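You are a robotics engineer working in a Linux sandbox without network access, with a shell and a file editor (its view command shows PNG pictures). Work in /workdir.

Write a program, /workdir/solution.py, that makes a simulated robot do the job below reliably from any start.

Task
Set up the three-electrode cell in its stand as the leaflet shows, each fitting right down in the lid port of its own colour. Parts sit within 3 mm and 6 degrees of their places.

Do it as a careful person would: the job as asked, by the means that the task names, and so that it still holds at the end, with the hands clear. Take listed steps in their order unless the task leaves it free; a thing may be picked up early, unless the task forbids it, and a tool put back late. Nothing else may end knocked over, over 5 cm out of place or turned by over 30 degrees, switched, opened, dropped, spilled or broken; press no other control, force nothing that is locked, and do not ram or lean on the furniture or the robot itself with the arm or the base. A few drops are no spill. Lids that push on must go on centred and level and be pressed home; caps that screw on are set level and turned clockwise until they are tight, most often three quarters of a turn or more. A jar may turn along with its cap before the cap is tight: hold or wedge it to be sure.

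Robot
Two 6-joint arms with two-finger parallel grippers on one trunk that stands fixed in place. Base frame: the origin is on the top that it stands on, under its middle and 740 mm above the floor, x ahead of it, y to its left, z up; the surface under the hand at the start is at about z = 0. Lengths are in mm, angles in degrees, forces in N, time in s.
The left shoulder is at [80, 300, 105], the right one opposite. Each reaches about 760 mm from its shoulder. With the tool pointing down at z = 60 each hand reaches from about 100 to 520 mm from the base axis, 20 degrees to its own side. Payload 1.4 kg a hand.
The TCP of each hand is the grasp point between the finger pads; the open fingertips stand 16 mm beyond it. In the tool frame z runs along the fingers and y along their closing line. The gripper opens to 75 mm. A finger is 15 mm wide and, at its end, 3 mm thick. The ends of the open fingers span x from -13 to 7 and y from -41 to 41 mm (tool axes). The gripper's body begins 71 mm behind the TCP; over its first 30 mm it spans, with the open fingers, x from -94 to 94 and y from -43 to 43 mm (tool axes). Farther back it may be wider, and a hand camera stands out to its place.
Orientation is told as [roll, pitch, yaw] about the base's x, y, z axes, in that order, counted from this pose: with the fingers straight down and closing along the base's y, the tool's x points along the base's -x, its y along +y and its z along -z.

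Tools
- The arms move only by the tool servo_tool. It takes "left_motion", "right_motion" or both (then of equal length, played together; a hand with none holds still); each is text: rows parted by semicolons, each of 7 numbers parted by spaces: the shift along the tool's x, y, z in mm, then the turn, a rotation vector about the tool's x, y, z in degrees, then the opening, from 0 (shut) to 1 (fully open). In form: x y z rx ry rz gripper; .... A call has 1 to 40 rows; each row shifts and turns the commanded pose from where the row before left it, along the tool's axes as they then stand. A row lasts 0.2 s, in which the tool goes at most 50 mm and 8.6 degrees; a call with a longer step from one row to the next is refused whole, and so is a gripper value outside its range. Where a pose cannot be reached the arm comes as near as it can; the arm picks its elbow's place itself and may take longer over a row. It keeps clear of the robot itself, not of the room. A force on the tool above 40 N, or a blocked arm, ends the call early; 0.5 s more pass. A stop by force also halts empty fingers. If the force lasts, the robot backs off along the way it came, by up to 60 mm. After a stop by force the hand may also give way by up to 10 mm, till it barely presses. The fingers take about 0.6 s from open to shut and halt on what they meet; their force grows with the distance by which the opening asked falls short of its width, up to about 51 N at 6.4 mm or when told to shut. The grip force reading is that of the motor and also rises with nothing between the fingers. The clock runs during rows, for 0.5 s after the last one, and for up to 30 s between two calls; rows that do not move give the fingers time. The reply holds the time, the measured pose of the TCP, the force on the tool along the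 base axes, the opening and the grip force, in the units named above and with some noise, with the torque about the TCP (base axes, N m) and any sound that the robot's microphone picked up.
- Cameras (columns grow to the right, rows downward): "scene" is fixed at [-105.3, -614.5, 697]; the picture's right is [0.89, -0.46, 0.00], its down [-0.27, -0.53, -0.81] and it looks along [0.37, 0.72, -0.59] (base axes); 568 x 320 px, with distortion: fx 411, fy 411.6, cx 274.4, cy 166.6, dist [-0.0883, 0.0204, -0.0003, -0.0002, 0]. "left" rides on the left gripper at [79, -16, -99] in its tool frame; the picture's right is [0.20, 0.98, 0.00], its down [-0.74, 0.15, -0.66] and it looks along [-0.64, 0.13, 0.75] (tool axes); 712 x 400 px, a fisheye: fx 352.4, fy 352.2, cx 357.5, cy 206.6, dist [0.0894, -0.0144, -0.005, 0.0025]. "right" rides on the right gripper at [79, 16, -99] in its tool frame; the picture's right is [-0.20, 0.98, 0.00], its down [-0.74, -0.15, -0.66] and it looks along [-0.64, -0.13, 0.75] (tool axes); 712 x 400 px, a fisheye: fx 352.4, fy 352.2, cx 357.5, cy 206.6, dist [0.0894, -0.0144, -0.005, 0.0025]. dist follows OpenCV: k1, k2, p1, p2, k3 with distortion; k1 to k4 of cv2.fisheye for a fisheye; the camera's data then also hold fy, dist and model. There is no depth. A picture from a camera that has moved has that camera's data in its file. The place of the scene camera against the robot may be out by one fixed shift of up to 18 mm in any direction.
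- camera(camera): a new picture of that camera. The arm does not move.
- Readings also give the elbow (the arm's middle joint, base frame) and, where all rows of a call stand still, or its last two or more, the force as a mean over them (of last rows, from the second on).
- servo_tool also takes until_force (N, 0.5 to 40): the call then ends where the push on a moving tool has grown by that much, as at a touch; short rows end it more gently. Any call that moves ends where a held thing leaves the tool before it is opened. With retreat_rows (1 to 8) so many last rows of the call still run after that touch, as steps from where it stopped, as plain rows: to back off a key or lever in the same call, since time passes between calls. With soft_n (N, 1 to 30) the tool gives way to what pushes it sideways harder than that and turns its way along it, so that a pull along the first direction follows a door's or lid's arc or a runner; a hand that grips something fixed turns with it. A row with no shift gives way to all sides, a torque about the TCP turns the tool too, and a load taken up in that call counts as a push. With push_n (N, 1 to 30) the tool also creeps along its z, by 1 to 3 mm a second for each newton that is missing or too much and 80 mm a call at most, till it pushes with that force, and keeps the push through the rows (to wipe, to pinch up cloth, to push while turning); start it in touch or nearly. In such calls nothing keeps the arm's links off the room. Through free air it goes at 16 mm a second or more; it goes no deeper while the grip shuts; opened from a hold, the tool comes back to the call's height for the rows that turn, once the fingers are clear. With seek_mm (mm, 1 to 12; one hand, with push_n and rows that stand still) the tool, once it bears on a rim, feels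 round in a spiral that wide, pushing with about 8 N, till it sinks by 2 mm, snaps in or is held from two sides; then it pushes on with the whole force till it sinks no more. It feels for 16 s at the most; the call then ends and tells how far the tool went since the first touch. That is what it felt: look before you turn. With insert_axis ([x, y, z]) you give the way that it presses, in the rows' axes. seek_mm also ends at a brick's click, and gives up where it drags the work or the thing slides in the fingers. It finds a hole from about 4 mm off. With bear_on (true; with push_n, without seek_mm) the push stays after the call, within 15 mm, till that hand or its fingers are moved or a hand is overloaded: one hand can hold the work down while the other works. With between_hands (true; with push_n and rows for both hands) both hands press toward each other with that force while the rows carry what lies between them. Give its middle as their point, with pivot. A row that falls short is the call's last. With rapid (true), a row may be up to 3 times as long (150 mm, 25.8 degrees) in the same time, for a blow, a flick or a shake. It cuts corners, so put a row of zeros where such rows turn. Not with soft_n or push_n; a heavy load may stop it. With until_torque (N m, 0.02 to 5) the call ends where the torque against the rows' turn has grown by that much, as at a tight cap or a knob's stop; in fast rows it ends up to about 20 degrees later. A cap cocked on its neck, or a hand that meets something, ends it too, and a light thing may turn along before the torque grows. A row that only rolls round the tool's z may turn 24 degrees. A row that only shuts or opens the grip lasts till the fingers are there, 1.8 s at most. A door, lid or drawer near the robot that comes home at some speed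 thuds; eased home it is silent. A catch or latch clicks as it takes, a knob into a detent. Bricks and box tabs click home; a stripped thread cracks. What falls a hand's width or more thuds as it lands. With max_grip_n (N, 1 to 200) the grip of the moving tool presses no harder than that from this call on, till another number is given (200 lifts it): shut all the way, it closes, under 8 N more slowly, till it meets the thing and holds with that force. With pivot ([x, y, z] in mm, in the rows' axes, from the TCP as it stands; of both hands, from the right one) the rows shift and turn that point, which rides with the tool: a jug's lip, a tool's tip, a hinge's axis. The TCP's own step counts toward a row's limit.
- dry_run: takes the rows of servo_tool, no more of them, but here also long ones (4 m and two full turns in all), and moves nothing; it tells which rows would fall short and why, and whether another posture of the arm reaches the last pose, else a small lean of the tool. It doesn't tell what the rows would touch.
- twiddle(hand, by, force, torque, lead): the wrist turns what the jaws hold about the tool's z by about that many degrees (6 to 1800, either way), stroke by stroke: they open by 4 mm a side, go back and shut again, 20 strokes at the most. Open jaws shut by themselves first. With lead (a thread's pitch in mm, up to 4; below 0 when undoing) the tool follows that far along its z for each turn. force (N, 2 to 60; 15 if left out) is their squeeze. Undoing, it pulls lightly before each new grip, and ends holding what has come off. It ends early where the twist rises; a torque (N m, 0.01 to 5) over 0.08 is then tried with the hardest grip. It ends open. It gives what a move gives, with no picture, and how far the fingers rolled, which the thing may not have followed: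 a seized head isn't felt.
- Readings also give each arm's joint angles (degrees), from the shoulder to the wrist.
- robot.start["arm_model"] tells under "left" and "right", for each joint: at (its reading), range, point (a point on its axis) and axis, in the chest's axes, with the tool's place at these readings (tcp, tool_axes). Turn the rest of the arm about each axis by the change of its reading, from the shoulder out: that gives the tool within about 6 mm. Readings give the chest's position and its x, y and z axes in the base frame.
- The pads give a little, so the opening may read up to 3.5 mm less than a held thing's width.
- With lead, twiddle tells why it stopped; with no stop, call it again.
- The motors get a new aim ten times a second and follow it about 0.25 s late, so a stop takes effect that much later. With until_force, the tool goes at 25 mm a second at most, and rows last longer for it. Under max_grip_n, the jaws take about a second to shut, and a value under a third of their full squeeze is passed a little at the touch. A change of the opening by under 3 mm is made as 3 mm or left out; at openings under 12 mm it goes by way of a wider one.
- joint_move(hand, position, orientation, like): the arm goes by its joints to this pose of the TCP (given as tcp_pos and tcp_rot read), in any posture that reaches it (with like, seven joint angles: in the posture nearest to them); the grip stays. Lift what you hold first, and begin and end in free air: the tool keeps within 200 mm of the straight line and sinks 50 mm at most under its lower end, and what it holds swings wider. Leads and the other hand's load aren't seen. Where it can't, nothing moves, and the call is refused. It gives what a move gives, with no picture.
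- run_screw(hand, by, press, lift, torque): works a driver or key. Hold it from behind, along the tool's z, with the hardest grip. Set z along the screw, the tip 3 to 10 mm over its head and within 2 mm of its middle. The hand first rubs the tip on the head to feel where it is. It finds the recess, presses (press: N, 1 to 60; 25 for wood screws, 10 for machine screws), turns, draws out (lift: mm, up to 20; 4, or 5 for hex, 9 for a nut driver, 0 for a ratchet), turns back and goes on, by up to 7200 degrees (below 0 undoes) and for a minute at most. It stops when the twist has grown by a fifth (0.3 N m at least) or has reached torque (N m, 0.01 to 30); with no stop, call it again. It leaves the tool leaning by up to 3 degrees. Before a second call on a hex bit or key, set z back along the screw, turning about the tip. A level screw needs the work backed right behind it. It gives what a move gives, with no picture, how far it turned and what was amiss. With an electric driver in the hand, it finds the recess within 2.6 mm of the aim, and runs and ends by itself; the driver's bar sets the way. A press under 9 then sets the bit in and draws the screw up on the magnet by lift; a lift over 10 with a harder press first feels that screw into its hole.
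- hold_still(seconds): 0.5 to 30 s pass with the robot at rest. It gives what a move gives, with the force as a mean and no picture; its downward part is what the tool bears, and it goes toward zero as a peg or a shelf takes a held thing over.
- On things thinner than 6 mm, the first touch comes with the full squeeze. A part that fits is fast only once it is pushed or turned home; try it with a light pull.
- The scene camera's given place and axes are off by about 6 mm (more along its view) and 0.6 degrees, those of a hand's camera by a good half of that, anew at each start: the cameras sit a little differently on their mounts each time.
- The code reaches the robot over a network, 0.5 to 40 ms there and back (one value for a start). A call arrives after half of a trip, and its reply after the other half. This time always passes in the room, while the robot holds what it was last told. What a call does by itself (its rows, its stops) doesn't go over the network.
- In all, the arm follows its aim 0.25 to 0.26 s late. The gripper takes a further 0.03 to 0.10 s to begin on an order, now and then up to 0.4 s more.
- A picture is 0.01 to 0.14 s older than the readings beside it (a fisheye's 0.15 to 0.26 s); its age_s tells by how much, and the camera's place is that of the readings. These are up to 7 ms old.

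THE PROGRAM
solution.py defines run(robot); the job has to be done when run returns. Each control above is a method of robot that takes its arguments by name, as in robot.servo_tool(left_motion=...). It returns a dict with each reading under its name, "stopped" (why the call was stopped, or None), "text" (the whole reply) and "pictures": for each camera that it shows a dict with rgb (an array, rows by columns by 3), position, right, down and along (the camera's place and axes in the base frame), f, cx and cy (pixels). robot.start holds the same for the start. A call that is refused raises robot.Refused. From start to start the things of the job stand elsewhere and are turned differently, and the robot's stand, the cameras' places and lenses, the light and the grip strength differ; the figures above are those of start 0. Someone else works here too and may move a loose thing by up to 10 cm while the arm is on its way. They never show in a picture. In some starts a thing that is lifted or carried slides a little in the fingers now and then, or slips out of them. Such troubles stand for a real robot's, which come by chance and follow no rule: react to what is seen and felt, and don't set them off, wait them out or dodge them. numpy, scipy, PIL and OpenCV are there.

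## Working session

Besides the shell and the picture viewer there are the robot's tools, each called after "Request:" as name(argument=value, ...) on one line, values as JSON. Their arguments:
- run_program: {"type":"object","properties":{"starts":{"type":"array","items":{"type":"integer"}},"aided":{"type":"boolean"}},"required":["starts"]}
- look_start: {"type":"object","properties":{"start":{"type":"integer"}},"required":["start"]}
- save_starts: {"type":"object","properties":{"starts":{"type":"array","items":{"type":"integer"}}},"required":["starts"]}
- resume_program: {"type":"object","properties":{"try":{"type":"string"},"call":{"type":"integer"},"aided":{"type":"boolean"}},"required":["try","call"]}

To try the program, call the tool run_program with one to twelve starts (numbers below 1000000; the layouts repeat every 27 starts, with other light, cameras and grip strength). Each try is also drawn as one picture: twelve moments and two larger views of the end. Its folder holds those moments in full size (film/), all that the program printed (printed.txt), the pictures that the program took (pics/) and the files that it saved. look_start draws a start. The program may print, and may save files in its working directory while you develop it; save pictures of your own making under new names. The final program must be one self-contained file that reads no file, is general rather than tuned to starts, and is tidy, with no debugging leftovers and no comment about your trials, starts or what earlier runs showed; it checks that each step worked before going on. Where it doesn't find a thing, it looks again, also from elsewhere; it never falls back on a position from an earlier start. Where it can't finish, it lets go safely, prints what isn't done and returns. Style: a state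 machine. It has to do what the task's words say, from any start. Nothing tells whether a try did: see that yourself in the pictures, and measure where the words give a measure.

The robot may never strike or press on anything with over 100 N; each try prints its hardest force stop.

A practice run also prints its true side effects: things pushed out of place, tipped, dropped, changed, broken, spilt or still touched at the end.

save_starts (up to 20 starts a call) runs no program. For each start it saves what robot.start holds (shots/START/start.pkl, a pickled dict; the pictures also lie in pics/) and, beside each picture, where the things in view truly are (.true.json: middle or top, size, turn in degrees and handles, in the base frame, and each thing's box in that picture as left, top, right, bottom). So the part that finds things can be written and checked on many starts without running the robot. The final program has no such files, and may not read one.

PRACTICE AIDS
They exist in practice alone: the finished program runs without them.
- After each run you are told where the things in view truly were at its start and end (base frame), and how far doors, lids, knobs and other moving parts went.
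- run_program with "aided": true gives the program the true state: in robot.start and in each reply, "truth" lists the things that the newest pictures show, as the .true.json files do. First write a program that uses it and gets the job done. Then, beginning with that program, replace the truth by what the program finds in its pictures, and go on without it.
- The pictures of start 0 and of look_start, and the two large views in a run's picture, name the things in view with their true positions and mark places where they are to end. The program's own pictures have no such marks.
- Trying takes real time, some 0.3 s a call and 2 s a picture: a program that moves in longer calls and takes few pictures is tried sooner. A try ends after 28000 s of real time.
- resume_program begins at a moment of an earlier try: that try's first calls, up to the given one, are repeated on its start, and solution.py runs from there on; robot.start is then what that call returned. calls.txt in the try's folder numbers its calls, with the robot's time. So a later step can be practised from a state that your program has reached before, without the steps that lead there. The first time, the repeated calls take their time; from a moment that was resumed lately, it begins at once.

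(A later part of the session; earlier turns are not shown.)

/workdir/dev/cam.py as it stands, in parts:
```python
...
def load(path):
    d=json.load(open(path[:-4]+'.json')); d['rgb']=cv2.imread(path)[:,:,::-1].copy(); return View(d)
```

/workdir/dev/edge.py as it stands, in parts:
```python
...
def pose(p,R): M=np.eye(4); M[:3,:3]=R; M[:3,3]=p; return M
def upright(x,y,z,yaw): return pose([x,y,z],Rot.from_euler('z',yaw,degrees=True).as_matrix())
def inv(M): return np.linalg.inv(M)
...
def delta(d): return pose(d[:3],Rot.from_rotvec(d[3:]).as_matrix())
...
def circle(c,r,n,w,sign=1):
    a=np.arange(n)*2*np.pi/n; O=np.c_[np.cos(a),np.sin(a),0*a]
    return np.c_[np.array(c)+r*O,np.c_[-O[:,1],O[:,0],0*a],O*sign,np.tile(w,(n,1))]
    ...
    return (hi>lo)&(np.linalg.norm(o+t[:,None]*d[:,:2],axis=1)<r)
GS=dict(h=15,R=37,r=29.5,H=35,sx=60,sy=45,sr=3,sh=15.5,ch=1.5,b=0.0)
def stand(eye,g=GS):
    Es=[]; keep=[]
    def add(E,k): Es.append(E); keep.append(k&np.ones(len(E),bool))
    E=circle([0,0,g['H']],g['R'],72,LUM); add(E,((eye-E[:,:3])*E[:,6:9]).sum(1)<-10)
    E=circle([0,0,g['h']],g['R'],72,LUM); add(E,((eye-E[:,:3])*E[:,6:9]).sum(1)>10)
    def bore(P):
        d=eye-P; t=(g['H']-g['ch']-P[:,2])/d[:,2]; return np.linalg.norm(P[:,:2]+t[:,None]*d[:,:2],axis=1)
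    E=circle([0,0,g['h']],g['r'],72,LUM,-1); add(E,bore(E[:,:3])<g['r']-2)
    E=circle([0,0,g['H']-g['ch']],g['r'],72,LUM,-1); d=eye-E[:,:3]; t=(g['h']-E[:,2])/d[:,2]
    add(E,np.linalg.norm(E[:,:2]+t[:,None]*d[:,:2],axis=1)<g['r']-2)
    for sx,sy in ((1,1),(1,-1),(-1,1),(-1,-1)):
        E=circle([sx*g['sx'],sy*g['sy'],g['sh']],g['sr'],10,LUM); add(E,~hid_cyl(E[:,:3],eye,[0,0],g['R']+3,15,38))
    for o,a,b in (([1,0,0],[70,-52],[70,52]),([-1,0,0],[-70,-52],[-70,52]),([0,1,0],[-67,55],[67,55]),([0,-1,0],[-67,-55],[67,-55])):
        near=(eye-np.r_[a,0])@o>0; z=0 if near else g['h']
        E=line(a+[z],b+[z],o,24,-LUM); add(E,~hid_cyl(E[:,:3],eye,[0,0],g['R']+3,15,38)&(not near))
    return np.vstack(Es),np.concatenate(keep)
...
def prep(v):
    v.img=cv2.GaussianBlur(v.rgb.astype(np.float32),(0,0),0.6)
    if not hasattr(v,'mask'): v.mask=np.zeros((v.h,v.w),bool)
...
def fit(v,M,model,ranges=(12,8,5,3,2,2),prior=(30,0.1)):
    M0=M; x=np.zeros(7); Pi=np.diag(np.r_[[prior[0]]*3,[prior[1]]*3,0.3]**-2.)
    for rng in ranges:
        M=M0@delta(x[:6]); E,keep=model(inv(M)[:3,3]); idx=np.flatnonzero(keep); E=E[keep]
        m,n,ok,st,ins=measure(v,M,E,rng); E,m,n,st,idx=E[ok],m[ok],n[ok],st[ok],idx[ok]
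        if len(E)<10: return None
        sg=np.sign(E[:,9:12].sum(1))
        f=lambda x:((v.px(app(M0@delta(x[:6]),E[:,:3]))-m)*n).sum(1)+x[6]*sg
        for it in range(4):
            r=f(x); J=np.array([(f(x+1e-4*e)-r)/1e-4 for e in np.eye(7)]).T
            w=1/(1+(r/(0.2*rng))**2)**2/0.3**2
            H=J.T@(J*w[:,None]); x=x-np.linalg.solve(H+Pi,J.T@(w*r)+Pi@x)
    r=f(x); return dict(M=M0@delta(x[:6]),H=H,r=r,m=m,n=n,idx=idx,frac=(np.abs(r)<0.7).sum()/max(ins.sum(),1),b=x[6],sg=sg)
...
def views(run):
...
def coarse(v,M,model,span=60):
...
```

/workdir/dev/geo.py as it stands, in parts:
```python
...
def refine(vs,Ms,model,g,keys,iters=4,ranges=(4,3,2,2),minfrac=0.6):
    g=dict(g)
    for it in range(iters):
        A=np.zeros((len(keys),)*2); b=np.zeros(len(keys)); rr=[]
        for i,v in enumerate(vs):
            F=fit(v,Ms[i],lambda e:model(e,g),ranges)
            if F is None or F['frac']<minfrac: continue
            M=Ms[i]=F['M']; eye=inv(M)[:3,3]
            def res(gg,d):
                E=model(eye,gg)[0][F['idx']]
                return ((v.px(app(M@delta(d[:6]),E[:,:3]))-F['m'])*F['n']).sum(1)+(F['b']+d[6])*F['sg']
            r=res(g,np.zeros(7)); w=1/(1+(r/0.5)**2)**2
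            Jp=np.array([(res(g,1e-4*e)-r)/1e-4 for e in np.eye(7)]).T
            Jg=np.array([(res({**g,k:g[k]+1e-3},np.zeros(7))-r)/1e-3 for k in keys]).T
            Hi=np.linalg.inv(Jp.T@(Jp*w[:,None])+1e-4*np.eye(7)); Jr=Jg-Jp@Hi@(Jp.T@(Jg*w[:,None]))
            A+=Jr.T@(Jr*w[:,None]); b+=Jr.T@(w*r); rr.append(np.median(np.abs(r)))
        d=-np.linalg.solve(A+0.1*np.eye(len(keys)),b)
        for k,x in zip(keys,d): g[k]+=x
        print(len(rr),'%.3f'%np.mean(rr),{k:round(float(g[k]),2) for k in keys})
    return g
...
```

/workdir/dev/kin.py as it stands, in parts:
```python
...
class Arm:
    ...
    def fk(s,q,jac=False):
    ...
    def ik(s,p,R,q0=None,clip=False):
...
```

View /tmp/m1.png

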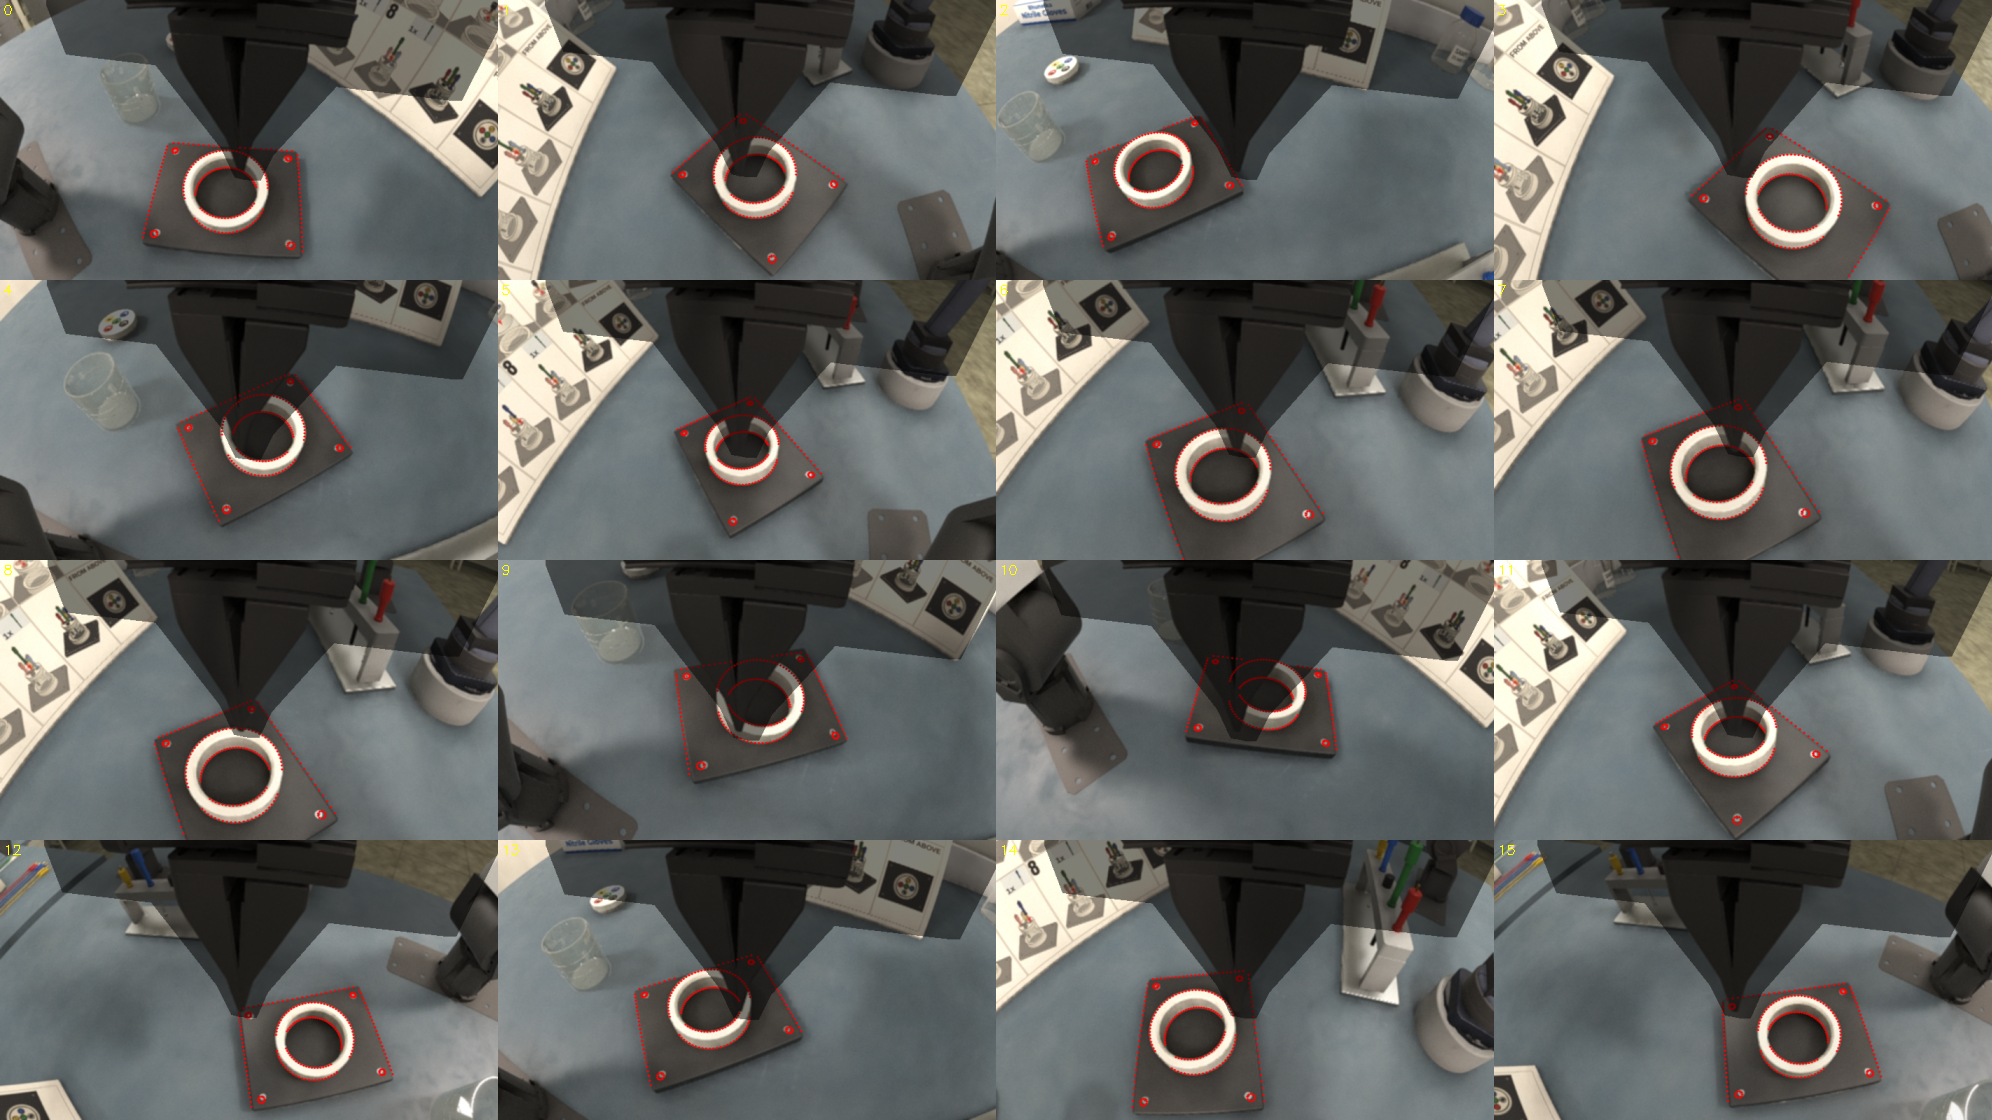

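```bash
cd /workdir; time python3 dev/geo.py
```

```text
82 0.154 {'h': 15.26, 'R': 36.81, 'r': 29.48, 'sx': 59.46, 'sy': 44.45, 'sr': 2.66, 'sh': 15.69, 'ch': 1.54}
83 0.154 {'h': 15.48, 'R': 36.61, 'r': 29.5, 'sx': 58.95, 'sy': 43.92, 'sr': 2.39, 'sh': 15.85, 'ch': 1.53}
83 0.159 {'h': 15.66, 'R': 36.44, 'r': 29.54, 'sx': 58.56, 'sy': 43.54, 'sr': 2.23, 'sh': 16.0, 'ch': 1.48}
83 0.159 {'h': 15.8, 'R': 36.26, 'r': 29.59, 'sx': 58.17, 'sy': 43.18, 'sr': 2.13, 'sh': 16.17, 'ch': 1.39}
83 0.150 {'h': 15.78, 'R': 36.2, 'r': 29.6, 'sx': 57.93, 'sy': 42.97, 'sr': 2.17, 'sh': 16.26, 'ch': 1.33}
83 0.142 {'h': 15.73, 'R': 36.18, 'r': 29.6, 'sx': 57.82, 'sy': 42.88, 'sr': 2.2, 'sh': 16.27, 'ch': 1.3}
82 0.137 {'h': 15.69, 'R': 36.17, 'r': 29.6, 'sx': 57.77, 'sy': 42.84, 'sr': 2.22, 'sh': 16.26, 'ch': 1.28}
83 0.136 {'h': 15.67, 'R': 36.16, 'r': 29.6, 'sx': 57.75, 'sy': 42.82, 'sr': 2.22, 'sh': 16.25, 'ch': 1.28}
real	0m53.503s
user	0m54.145s
sys	0m2.369s
```

```bash
cd /workdir; cat > dev/geo2.py <<'E'
from geo import *
import edge
g=dict(GS,h=15,R=36.3,r=29.5,sx=58,sy=43,sr=2.3,sh=16,ch=1.3)
for gam in (1.0,2.2):
  for run in ('008_start2','008_start18','008_start15'):
    vs=[];Ms=[];bs=[]
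    start,vv=views(run); t={t['name']:t for t in start['truth']}['cell stand']; S=upright(*t['centre'][:2],0,t['yaw'])
    for v in vv:
        M=coarse(v,inv(v.M)@S,stand)
        v.img=cv2.GaussianBlur((255*(v.rgb/255.)**gam).astype(np.float32),(0,0),0.6)
        F=fit(v,M,lambda e:stand(e,g),(8,5,4,3,2,2))
        if F: vs.append(v); Ms.append(F['M']); bs.append(F['b'])
    print(gam,run,np.median(bs),np.std(bs))
    refine(vs,Ms,stand,g,['h','R','r','sx','sy','sr','sh','ch'],2)
E
time python3 dev/geo2.py
```

```text
1.0 008_start2 0.8789981431914117 0.11654791271029244
27 0.176 {'h': 15.66, 'R': 36.08, 'r': 29.57, 'sx': 57.74, 'sy': 42.82, 'sr': 2.17, 'sh': 16.29, 'ch': 1.34}
27 0.154 {'h': 15.87, 'R': 36.06, 'r': 29.58, 'sx': 57.68, 'sy': 42.79, 'sr': 2.17, 'sh': 16.35, 'ch': 1.38}
1.0 008_start18 0.7109401806423923 0.08650515304907036
28 0.142 {'h': 15.29, 'R': 36.32, 'r': 29.57, 'sx': 57.91, 'sy': 42.94, 'sr': 2.3, 'sh': 16.14, 'ch': 1.24}
28 0.131 {'h': 15.41, 'R': 36.29, 'r': 29.61, 'sx': 57.86, 'sy': 42.91, 'sr': 2.28, 'sh': 16.19, 'ch': 1.19}
1.0 008_start15 0.736567997289767 0.07664667961141733
28 0.148 {'h': 15.21, 'R': 36.21, 'r': 29.55, 'sx': 57.81, 'sy': 42.86, 'sr': 2.29, 'sh': 16.1, 'ch': 1.18}
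28 0.134 {'h': 15.3, 'R': 36.18, 'r': 29.57, 'sx': 57.75, 'sy': 42.81, 'sr': 2.29, 'sh': 16.12, 'ch': 1.15}
2.2 008_start2 0.5253683465145615 0.17631252775914968
27 0.192 {'h': 15.65, 'R': 36.07, 'r': 29.69, 'sx': 57.82, 'sy': 42.88, 'sr': 2.22, 'sh': 16.31, 'ch': 1.4}
27 0.155 {'h': 15.91, 'R': 35.98, 'r': 29.77, 'sx': 57.76, 'sy': 42.84, 'sr': 2.19, 'sh': 16.44, 'ch': 1.47}
2.2 008_start18 0.5411305188010599 0.09696257169790787
28 0.141 {'h': 15.32, 'R': 36.27, 'r': 29.63, 'sx': 57.91, 'sy': 42.95, 'sr': 2.28, 'sh': 16.19, 'ch': 1.28}
28 0.131 {'h': 15.48, 'R': 36.22, 'r': 29.7, 'sx': 57.86, 'sy': 42.91, 'sr': 2.24, 'sh': 16.26, 'ch': 1.22}
2.2 008_start15 0.4873924591629567 0.08174258685208047
28 0.144 {'h': 15.31, 'R': 36.18, 'r': 29.62, 'sx': 57.84, 'sy': 42.88, 'sr': 2.28, 'sh': 16.17, 'ch': 1.26}
28 0.137 {'h': 15.45, 'R': 36.12, 'r': 29.68, 'sx': 57.78, 'sy': 42.83, 'sr': 2.26, 'sh': 16.25, 'ch': 1.23}
real	1m0.700s
user	1m3.861s
sys	0m1.889s
```

View /tmp/m1.png

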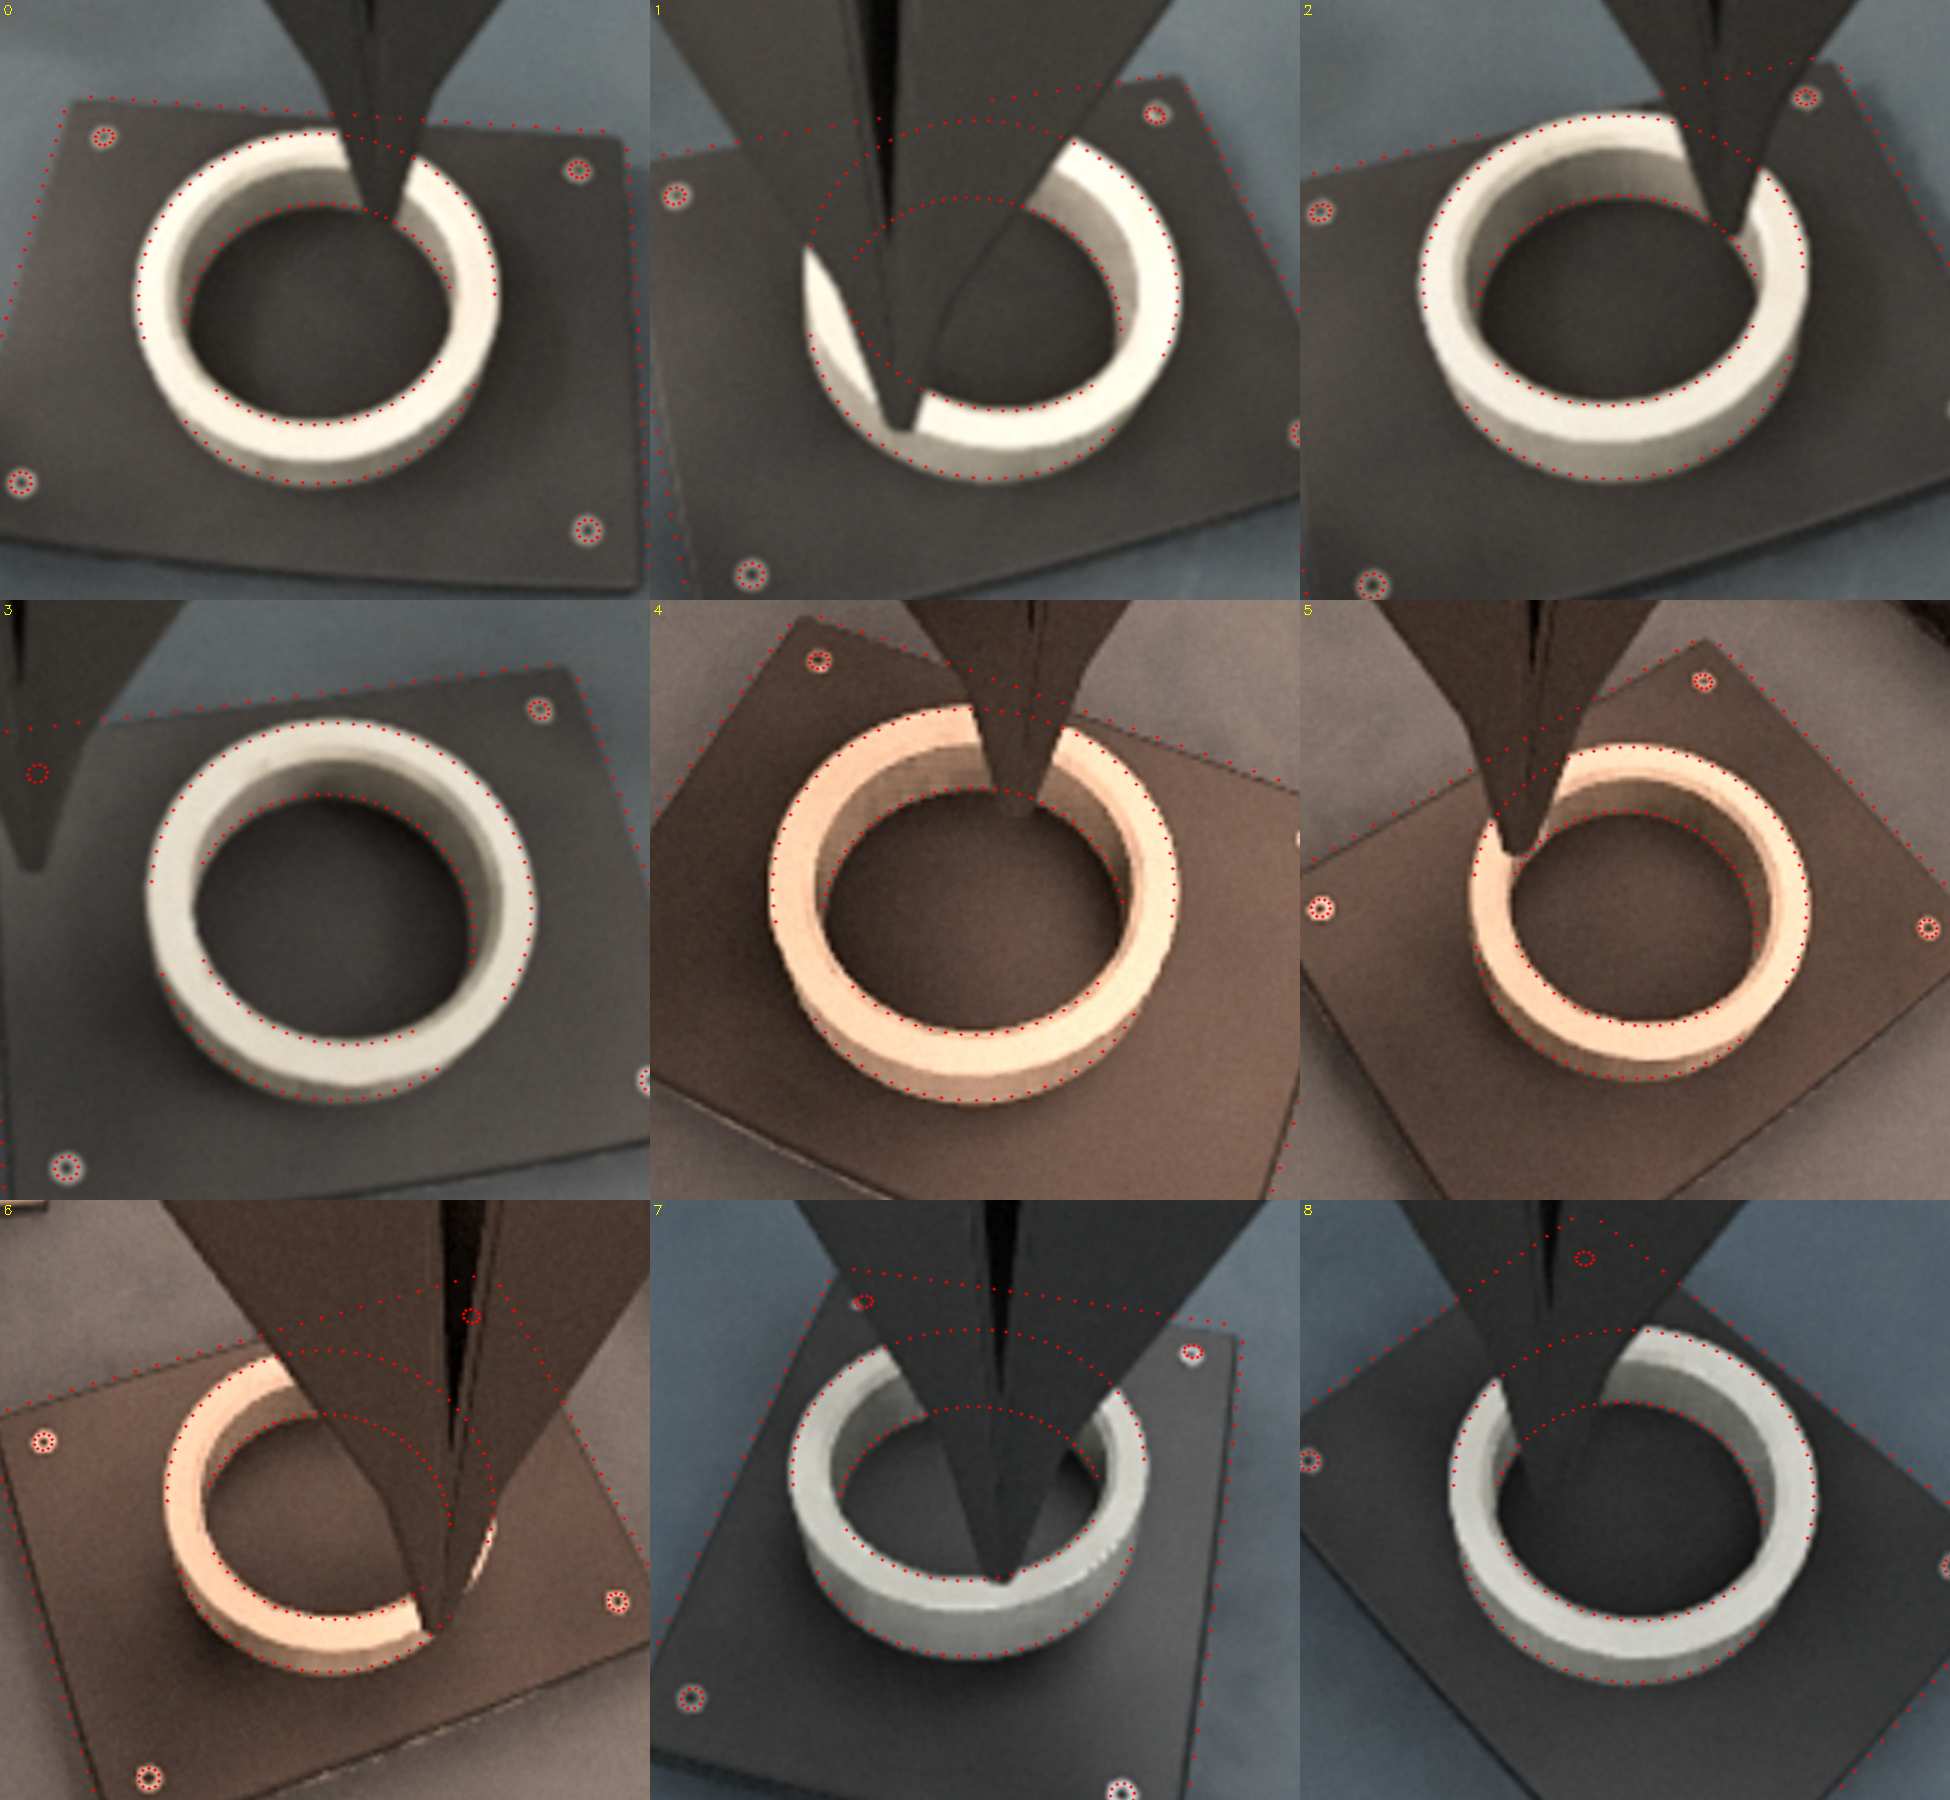

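```bash
cd /workdir; python3 - <<'E'
import re
s=open('dev/edge.py').read()
s=s.replace("GS=dict(h=15,R=37,r=29.5,H=35,sx=60,sy=45,sr=3,sh=15.5,ch=1.5,b=0.0)","GS=dict(h=15,R=36.8,R2=36.8,r=29.1,r2=29.1,H=35,sx=58,sy=43,sr=2.8,sh=16,ch=1.5,px=69.5,py=54.5,ph=15)")
s=s.replace("circle([0,0,g['h']],g['R'],72","circle([0,0,g['h']],g['R2'],72").replace("circle([0,0,g['h']],g['r'],72","circle([0,0,g['h']],g['r2'],72")
s=s.replace("(([1,0,0],[70,-52],[70,52]),([-1,0,0],[-70,-52],[-70,52]),([0,1,0],[-67,55],[67,55]),([0,-1,0],[-67,-55],[67,-55]))","(([1,0,0],[g['px'],-52],[g['px'],52]),([-1,0,0],[-g['px'],-52],[-g['px'],52]),([0,1,0],[-67,g['py']],[67,g['py']]),([0,-1,0],[-67,-g['py']],[67,-g['py']]))")
s=s.replace("z=0 if near else g['h']","z=g['ph']").replace("[prior[1]]*3,0.3]","[prior[1]]*3,BP]").replace("LUM=np","BP=0.005\nLUM=np")
s=s.replace("v.img=cv2.GaussianBlur(v.rgb.astype(np.float32),(0,0),0.6)","v.img=cv2.GaussianBlur((255*(v.rgb/255.)**1.5).astype(np.float32),(0,0),0.6)")
open('dev/edge.py','w').write(s)
E
cat > dev/geo2.py <<'E'
from geo import *
vs=[];Ms=[]
for run in ('008_start2','008_start18','008_start15'):
    start,vv=views(run); t={t['name']:t for t in start['truth']}['cell stand']; S=upright(*t['centre'][:2],0,t['yaw'])
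    for v in vv:
        M=coarse(v,inv(v.M)@S,stand)
        F=fit(v,M,stand,(8,5,4,3,2,2)); v.run=run; v.S=S
        if F: vs.append(v); Ms.append(F['M'])
g=refine(vs,Ms,stand,GS,['h','R','R2','r','r2','H','sr','ch','px','py','ph'],5)
out=[]
for v,M in zip(vs,Ms):
    F=fit(v,M,lambda e:stand(e,g),(3,2,2))
    out.append(dict(run=v.run,hand=v.hand,S=v.S,M=F['M'],H=F['H'],frac=F['frac'],cam=v.M,tool=v.tool,q=v.q))
pickle.dump(out,open('/tmp/cal.pkl','wb'))
E
time python3 dev/geo2.py
```

```text
84 0.155 {'h': 15.66, 'R': 36.63, 'R2': 36.64, 'r': 29.22, 'r2': 29.26, 'H': 34.81, 'sr': 2.55, 'ch': 1.75, 'px': 70.11, 'py': 55.1, 'ph': 14.58}
84 0.237 {'h': 15.85, 'R': 36.56, 'R2': 36.6, 'r': 29.24, 'r2': 29.3, 'H': 34.92, 'sr': 2.47, 'ch': 1.98, 'px': 70.33, 'py': 55.31, 'ph': 14.42}
83 0.266 {'h': 15.97, 'R': 36.51, 'R2': 36.57, 'r': 29.3, 'r2': 29.33, 'H': 34.94, 'sr': 2.41, 'ch': 1.94, 'px': 70.42, 'py': 55.41, 'ph': 14.42}
81 0.281 {'h': 16.02, 'R': 36.5, 'R2': 36.55, 'r': 29.33, 'r2': 29.34, 'H': 34.97, 'sr': 2.38, 'ch': 1.9, 'px': 70.44, 'py': 55.44, 'ph': 14.44}
81 0.282 {'h': 16.04, 'R': 36.48, 'R2': 36.53, 'r': 29.34, 'r2': 29.36, 'H': 35.0, 'sr': 2.35, 'ch': 1.89, 'px': 70.47, 'py': 55.46, 'ph': 14.45}
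real	0m47.184s
user	0m47.737s
sys	0m2.471s
```

```bash
cd /workdir; sed -i 's/+1e-4\*np.eye(7))/+np.diag([1e-4]*6+[1e6]))/' dev/geo.py; sed -i 's/^BP=0.005/BP=0.0005/' dev/edge.py; time python3 dev/geo2.py
cat > dev/cal.py <<'E'
from edge import *
from scipy.optimize import least_squares
D=pickle.load(open('/tmp/cal.pkl','rb'))
def logm(M): return np.r_[M[:3,3],Rot.from_matrix(M[:3,:3]).as_rotvec()]
for run in sorted({d['run'] for d in D}):
    ds=[d for d in D if d['run']==run and d['frac']>0.6]
    start,_=pickle.load(open(f'runs/{run}/log.pkl','rb')); h=ds[0]['hand']; A=Arm(start,h)
    for d in ds:
        d['q']=A.ik(d['tool'][:3,3],d['tool'][:3,:3],d['q']); d['L']=np.linalg.cholesky(np.linalg.inv(np.linalg.inv(d['H'][:6,:6])*2+np.diag([0.15]*3+[0.001]*3)**2)).T
    mount=inv(ds[0]['tool'])@ds[0]['cam']
    def res(x,raw=False):
        out=[]
        for d in ds:
            T=d['cam']@inv(mount); T=pose(*A.fk(d['q']+x[:6]))@inv(pose(*A.fk(d['q'])))@T
            C=T@mount@delta(np.r_[x[6:9],np.radians(x[9:12])])
            S=d['S']@upright(x[12],x[13],0,x[14])
            e=logm(inv(d['M'])@inv(C)@S)
            out.append(np.r_[e[:3],np.degrees(e[3:])] if raw else d['L']@e)
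        if raw: return np.array(out)
        return np.r_[np.concatenate(out),x/np.r_[[3]*6,[2]*3,[.3]*3,.3,.3,.3]]
    r=least_squares(res,np.zeros(15),loss='soft_l1',f_scale=2)
    print(run,'q',r.x[:6],'mount',r.x[6:12],r.x[12:],'rms',np.sqrt((r.fun**2).mean()))
    e=res(r.x,True); print(e.std(0))
    if run=='008_start18':
        for d,x in zip(ds,e): print(x,d['q'])
E
python3 dev/cal.py
```

```text
84 0.155 {'h': 15.52, 'R': 36.87, 'R2': 36.9, 'r': 28.98, 'r2': 28.97, 'H': 34.98, 'sr': 2.85, 'ch': 1.84, 'px': 69.84, 'py': 54.84, 'ph': 14.39}
84 0.122 {'h': 15.68, 'R': 36.89, 'R2': 36.93, 'r': 28.94, 'r2': 28.94, 'H': 34.99, 'sr': 2.87, 'ch': 1.95, 'px': 69.97, 'py': 54.96, 'ph': 14.18}
84 0.115 {'h': 15.74, 'R': 36.9, 'R2': 36.94, 'r': 28.93, 'r2': 28.93, 'H': 35.0, 'sr': 2.88, 'ch': 1.99, 'px': 70.02, 'py': 55.01, 'ph': 14.1}
84 0.116 {'h': 15.75, 'R': 36.91, 'R2': 36.95, 'r': 28.93, 'r2': 28.93, 'H': 35.01, 'sr': 2.88, 'ch': 2.0, 'px': 70.04, 'py': 55.03, 'ph': 14.07}
84 0.115 {'h': 15.76, 'R': 36.91, 'R2': 36.95, 'r': 28.93, 'r2': 28.93, 'H': 35.01, 'sr': 2.88, 'ch': 2.01, 'px': 70.05, 'py': 55.03, 'ph': 14.07}
008_start15 q [ 1.01 -0.29  0.54 -0.84  0.84  0.61] mount [ 1.76  3.18  3.58 -0.35 -0.11 -0.19] [ 0.21  0.19 -0.15] rms 3.126033871569626
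[0.75 0.71 0.58 0.19 0.21 0.21]
008_start18 q [ 0.73 -0.92  0.7   0.62  0.9  -0.79] mount [ 4.58  3.52  4.66  0.1  -0.01 -0.16] [5.13 0.26 0.57] rms 2.670658537099151
[0.63 0.47 0.4  0.17 0.19 0.26]
[-0.03 -0.01  0.2  -0.1   0.07 -0.33] [ 10.05 -12.47 116.82  79.99  94.02 -46.56]
[ 0.67 -0.17 -0.97  0.06 -0.14  0.27] [ -3.2  -11.53 108.33  82.5   79.04  78.54]
[ 0.58  0.3  -0.09 -0.07 -0.05 -0.1 ] [ -2.76 -19.35 122.08  78.    81.39  79.85]
[-1.01 -1.15 -0.44 -0.42  0.17  0.09] [-12.91 -13.27 117.67  78.06  93.83 -37.97]
[ 0.22  0.32 -0.19 -0.01 -0.17 -0.09] [ -8.09 -11.43 119.14  71.5   86.78  74.88]
[-0.57 -0.12 -0.33 -0.02  0.33 -0.06] [ 10.59 -19.13 119.08  82.4   86.72  77.68]
[ 0.39 -1.23  0.66 -0.31  0.07  0.02] [ -7.2  -17.63 124.11  75.64  87.33  54.85]
[ 0.3  -0.27 -0.05 -0.08  0.02  0.18] [ -7.1  -16.38 125.16  75.67  88.37  54.75]
[-0.54 -0.28  0.11 -0.28  0.22 -0.06] [ -7.87 -17.26 123.67  74.79  87.03  53.43]
[ 0.17  0.96  0.74  0.13  0.02 -0.3 ] [ 19.83 -33.82 135.91  73.99 102.6  -86.41]
[-0.35 -0.41  0.13  0.26  0.17  0.41] [ 17.28 -19.48 123.01  78.21  88.28  32.67]
[-1.05 -0.28  0.1  -0.11  0.44 -0.37] [ 17.93 -13.93 122.99  78.27  98.85 -40.19]
[ 0.73  0.21 -0.28  0.05 -0.2   0.44] [  5.15 -14.5  122.85  74.34  91.92 -31.9 ]
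[-0.61 -0.06 -0.32 -0.08  0.27  0.34] [ -6.27 -18.45 121.42  82.02  79.51  53.6 ]
[-1.08  0.08 -0.14  0.08  0.24 -0.33] [ 11.13  -7.25 120.14  77.4   96.75 -45.37]
[ 0.4  -0.05 -0.5   0.06 -0.16  0.28] [-13.19 -19.11 119.66  77.67  84.78 104.71]
[ 0.65  0.04 -0.44  0.05 -0.26  0.1 ] [-13.24 -19.28 120.02  78.91  84.79 106.03]
[ 0.14  0.19  0.03 -0.1  -0.13 -0.06] [-13.99 -20.24 119.02  77.34  83.46 104.77]
[-0.8   0.15 -0.05 -0.16  0.36 -0.33] [ 15.72 -16.51 119.42  80.32  96.24 -32.78]
[-1.1   0.02 -0.24  0.11  0.44  0.4 ] [ -5.45 -14.95 122.24  81.48  82.72  32.44]
[ 0.87 -0.31 -0.25 -0.23 -0.05 -0.06] [ -0.86  -8.91 117.39  76.34  85.28  37.5 ]
[-0.06  0.88  1.14  0.17  0.16 -0.27] [  16.07  -35.46  128.87   82.98   99.12 -109.93]
[ 0.88  0.05 -0.09  0.23 -0.1   0.14] [   5.88  -14.18  111.25   80.21   96.1  -105.52]
[-0.27  0.68 -0.31  0.3   0.26  0.  ] [ 12.3   -7.69 118.78  73.81  87.9   16.74]
[-0.74 -0.1  -0.1  -0.18  0.1   0.56] [-10.2  -20.06 123.29  79.05  74.03  97.57]
[ 0.82  0.15 -0.18 -0.11 -0.1   0.09] [-10.12 -20.27 124.83  80.09  74.04  98.59]
[-0.17  0.57  0.13 -0.16  0.05 -0.11] [-10.77 -20.92 123.39  78.73  72.77  97.62]
[-0.15  0.09 -0.18 -0.26 -0.04 -0.1 ] [ -6.45 -23.29 123.28  79.75  84.66 110.1 ]
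008_start2 q [ 3.3  -0.69  1.43 -4.    0.15 -2.36] mount [-3.26  4.   -4.47 -0.47  0.01  0.17] [-4.93 -0.3  -2.82] rms 3.7055727665683427
[0.57 0.7  0.78 0.25 0.28 1.57]
real	0m52.420s
user	0m51.840s
sys	0m2.539s
```

```bash
cd /workdir; cat > dev/cal2.py <<'E'
from edge import *
D=pickle.load(open('/tmp/cal.pkl','rb'))
for run in sorted({d['run'] for d in D}):
    ds=sorted([d for d in D if d['run']==run and d['frac']>0.7],key=lambda d:d['q'][5])
    print(run)
    for d in ds[::2]:
        mount=inv(d['tool'])@d['cam']; T=d['S']@inv(d['M'])@inv(mount); E=inv(d['tool'])@T
        print('base',T[:3,3]-d['tool'][:3,3],Rot.from_matrix(T[:3,:3]@d['tool'][:3,:3].T).as_rotvec(degrees=True),'tool',E[:3,3],Rot.from_matrix(E[:3,:3]).as_rotvec(degrees=True),d['q'])
E
python3 dev/cal2.py
```

```text
008_start15
base [-4.03 -7.54 -1.5 ] [ 0.1  -0.6  -0.29] tool [-7.06  4.97  0.82] [-0.21  0.58  0.29] [ 54.9 -12.7 115.8  73.9  96.6 -99.3]
base [-2.83 -8.43 -1.24] [ 0.3  -0.89 -0.32] tool [-7.71  4.58  0.43] [-0.38  0.88  0.27] [ 54.1 -15.4 116.4  80.4  95.4 -85.2]
base [ -2.13 -10.4   -2.51] [ 0.03 -1.1  -0.45] tool [-9.34  5.6  -0.53] [-0.87  0.8   0.15] [ 56.7  -9.5 115.9  82.7 103.8 -75.1]
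base [ 2.45 -6.89 -0.77] [-0.3  -0.98 -0.02] tool [-6.42  3.38  1.2 ] [-1.01 -0.15  0.07] [ 44.2 -21.  123.1  75.   88.3 -53.9]
base [ 2.39 -6.6  -1.68] [-0.21 -1.    0.11] tool [-6.23  3.17  1.81] [-1.02 -0.09 -0.08] [ 44.4 -19.9 124.9  74.5  88.4 -52.4]
base [ 1.3  -7.69 -1.54] [-0.33 -0.81 -0.42] tool [-7.39  2.87  0.67] [-0.91 -0.16  0.29] [ 54.  -15.4 122.9  75.7  97.7 -48.2]
base [ 2.18 -7.55 -2.64] [-0.41 -1.1  -0.14] tool [-7.68  2.99  0.89] [-1.13 -0.26 -0.21] [ 54.5  -4.6 115.9  76.4 105.  -42.1]
base [ 4.12 -6.48 -2.4 ] [-0.13 -1.44 -0.09] tool [-6.93  3.58  1.96] [-1.43 -0.25  0.01] [ 53.3  -6.9 116.7  73.4  91.7 -32. ]
base [ 3.17  2.42 -3.5 ] [ 0.12 -1.57 -0.51] tool [-4.42  1.68  2.4 ] [ 0.18 -1.49  0.7 ] [ 31.4 -14.  126.4  73.4  77.   46.9]
base [ 2.88  1.86 -2.04] [ 0.4  -1.57 -0.39] tool [-3.23  1.23  1.99] [-0.07 -1.62  0.39] [ 41.7  -8.3 116.4  72.1  89.2  53.7]
base [ 2.96  2.78 -2.4 ] [ 0.07 -1.57 -0.15] tool [-4.14  1.35  1.8 ] [ 0.6  -1.42  0.34] [ 34.2 -15.4 118.7  76.2  81.5  60.5]
base [ 1.99  2.22 -2.83] [ 0.47 -1.68 -0.22] tool [-3.09  1.23  2.42] [ 0.31 -1.69  0.36] [ 35.1 -14.7 118.8  76.1  82.4  62.2]
base [ 1.88  3.54 -2.23] [ 0.55 -1.72 -0.17] tool [-3.76  1.85  1.87] [ 0.5  -1.73  0.22] [ 34.4  -9.3 114.2  77.   84.7  68.9]
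base [ 0.38  3.5  -2.08] [ 0.4  -1.67 -0.01] tool [-2.6   2.35  2.11] [ 0.84 -1.5   0.01] [ 51.7  -6.6 114.6  71.3  91.4  94.4]
008_start18
base [-5.54  0.83 -1.92] [-1.3  -0.03  0.74] tool [-4.17  4.02  1.21] [-0.6   1.07 -0.86] [  16.1  -35.5  128.9   83.    99.1 -109.9]
base [-3.51  2.08 -2.38] [-1.33  0.12  0.69] tool [-3.37  2.96  1.46] [-0.31  1.18 -0.88] [ 19.9 -33.8 135.9  74.  102.6 -86.4]
base [ 1.51  4.82 -1.02] [-1.06  0.12  0.9 ] tool [-4.98  1.32  0.05] [ 0.65  0.99 -0.74] [ 11.2  -7.3 120.3  77.3  96.8 -45.3]
base [ 4.3   5.86 -2.14] [-0.47  0.5   1.2 ] tool [-6.52  3.53  1.56] [ 0.3   0.62 -1.19] [-12.9 -13.3 117.7  78.   93.8 -37.9]
base [ 2.71  4.52 -1.37] [-1.06  0.59  1.55] tool [-4.96  1.98  1.08] [ 0.58  1.11 -1.53] [  5.2 -14.5 123.   74.3  92.  -31.9]
base [ 5.53 -1.77 -3.37] [-0.87  0.08  1.61] tool [-5.99  1.98  2.29] [ 1.03 -0.44 -1.44] [ -5.5 -14.9 122.3  81.4  82.7  32.4]
base [ 4.91 -2.28 -2.12] [-0.57  0.51  1.09] tool [-5.47  1.25  1.51] [ 0.89  0.06 -0.99] [ -0.8  -9.  117.4  76.3  85.3  37.5]
base [ 4.17 -4.03 -3.91] [-0.67  0.17  1.49] tool [-6.23  1.5   2.79] [ 0.77 -0.44 -1.38] [ -6.3 -18.5 121.5  82.   79.5  53.6]
base [ 3.96 -3.5  -1.77] [-0.45  0.49  1.12] tool [-5.04  1.87  1.46] [ 0.71 -0.17 -1.08] [ -7.2 -17.7 124.2  75.6  87.3  54.9]
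base [ 4.51 -6.32 -3.31] [-0.85 -0.02  1.04] tool [-7.77  1.78  2.77] [ 0.38 -0.82 -1.  ] [ 10.6 -19.1 119.1  82.4  86.8  77.7]
base [ 2.27 -6.39 -3.63] [-0.68  0.45  0.98] tool [-7.1   1.4   2.62] [ 0.68 -0.61 -0.9 ] [ -2.7 -19.5 122.2  78.   81.3  79.9]
base [-0.22 -6.49 -4.91] [-0.54  0.27  0.96] tool [-7.37  2.09  2.77] [ 0.35 -0.65 -0.86] [-10.8 -21.  123.4  78.7  72.7  97.7]
base [-1.45 -5.63 -3.87] [-0.72  0.71  1.33] tool [-6.    1.32  3.32] [ 0.41 -0.96 -1.3 ] [-13.2 -19.1 119.7  77.6  84.8 104.8]
base [-1.75 -5.84 -3.84] [-0.68  0.79  1.17] tool [-6.26  1.4   3.27] [ 0.46 -1.   -1.12] [-13.2 -19.3 120.1  78.8  84.8 106.1]
008_start2
base [ -7.31 -13.41   5.13] [-2.34 -2.04 -2.95] tool [-11.81   9.26  -5.86] [-3.33  0.59  2.63] [  48.   -10.7  113.4   71.3   95.2 -106.2]
base [ -7.76 -13.97   4.32] [-2.22 -2.05 -3.23] tool [-12.57   9.11  -5.76] [-3.25  0.84  2.88] [  48.9   -9.7  114.7   73.    96.3 -105. ]
base [ -7.5  -12.91   4.36] [-2.25 -1.71 -2.67] tool [-11.58   8.27  -6.29] [-3.22  0.42  2.14] [  52.5   -8.5  118.7   66.    99.9 -100.9]
base [ -5.14 -14.01   2.66] [-2.29 -3.33 -3.09] tool [-14.64  -3.28  -2.13] [-3.48 -1.85  3.21] [ 37.7 -16.3 121.8  73.3  88.2 -59.6]
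base [ -5.42 -14.67   0.64] [-2.33 -2.73 -2.89] tool [-14.08  -6.68  -1.53] [-2.73 -2.48  2.76] [ 47.2  -4.9 115.2  74.1  91.5 -37.9]
base [ -6.42 -15.66   0.36] [-2.28 -2.84 -3.11] tool [-14.91  -7.87  -1.63] [-2.91 -2.45  2.91] [ 47.8  -3.8 115.   74.3  92.1 -36.8]
base [ -5.67 -16.63  -2.  ] [-2.77 -2.59 -2.72] tool [-12.59 -12.4    0.49] [-1.46 -3.59  2.59] [ 51.1  -1.7 108.9  80.4  90.9 -12.7]
base [ -1.75 -14.64  -3.97] [-2.55 -2.6  -2.7 ] tool [ -4.34 -14.55   1.56] [ 0.76 -3.6   2.65] [ 42.3   6.  108.6  81.1  89.8  21.2]
base [ -0.97 -11.47  -2.93] [-2.21 -4.14 -3.39] tool [  1.14 -11.42   3.02] [ 1.64 -4.04  3.81] [ 30.3  -1.6 112.   81.9  83.2  34.1]
base [ -1.7  -13.52   0.2 ] [-1.78 -2.6  -2.79] tool [  2.23 -13.44   0.22] [ 1.66 -2.47  2.97] [46.2  5.3 99.8 77.  86.  48.4]
base [ -1.75 -13.54   0.06] [-1.8  -2.92 -3.1 ] tool [  3.97 -13.06  -0.08] [ 1.99 -2.67  3.22] [ 39.7  -0.9 108.6  76.8  87.3  49.1]
base [ -0.86 -10.19   0.36] [-1.32 -3.51 -3.24] tool [ 6.44 -7.93  0.69] [ 2.42 -2.22  3.71] [ 27.8  -0.3 112.   74.5  81.1  61.7]
base [ -3.23 -12.91   3.63] [-1.91 -2.49 -2.98] tool [10.53 -8.37 -3.08] [ 2.91 -0.77  3.11] [ 44.  -17.8 124.4  72.8  87.6  81.3]
base [ -3.22 -11.41   1.53] [-1.49 -3.36 -3.09] tool [11.15 -4.33  0.15] [ 3.04 -0.93  3.6 ] [ 40.3  -6.7 111.3  76.4  80.7  93. ]
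```

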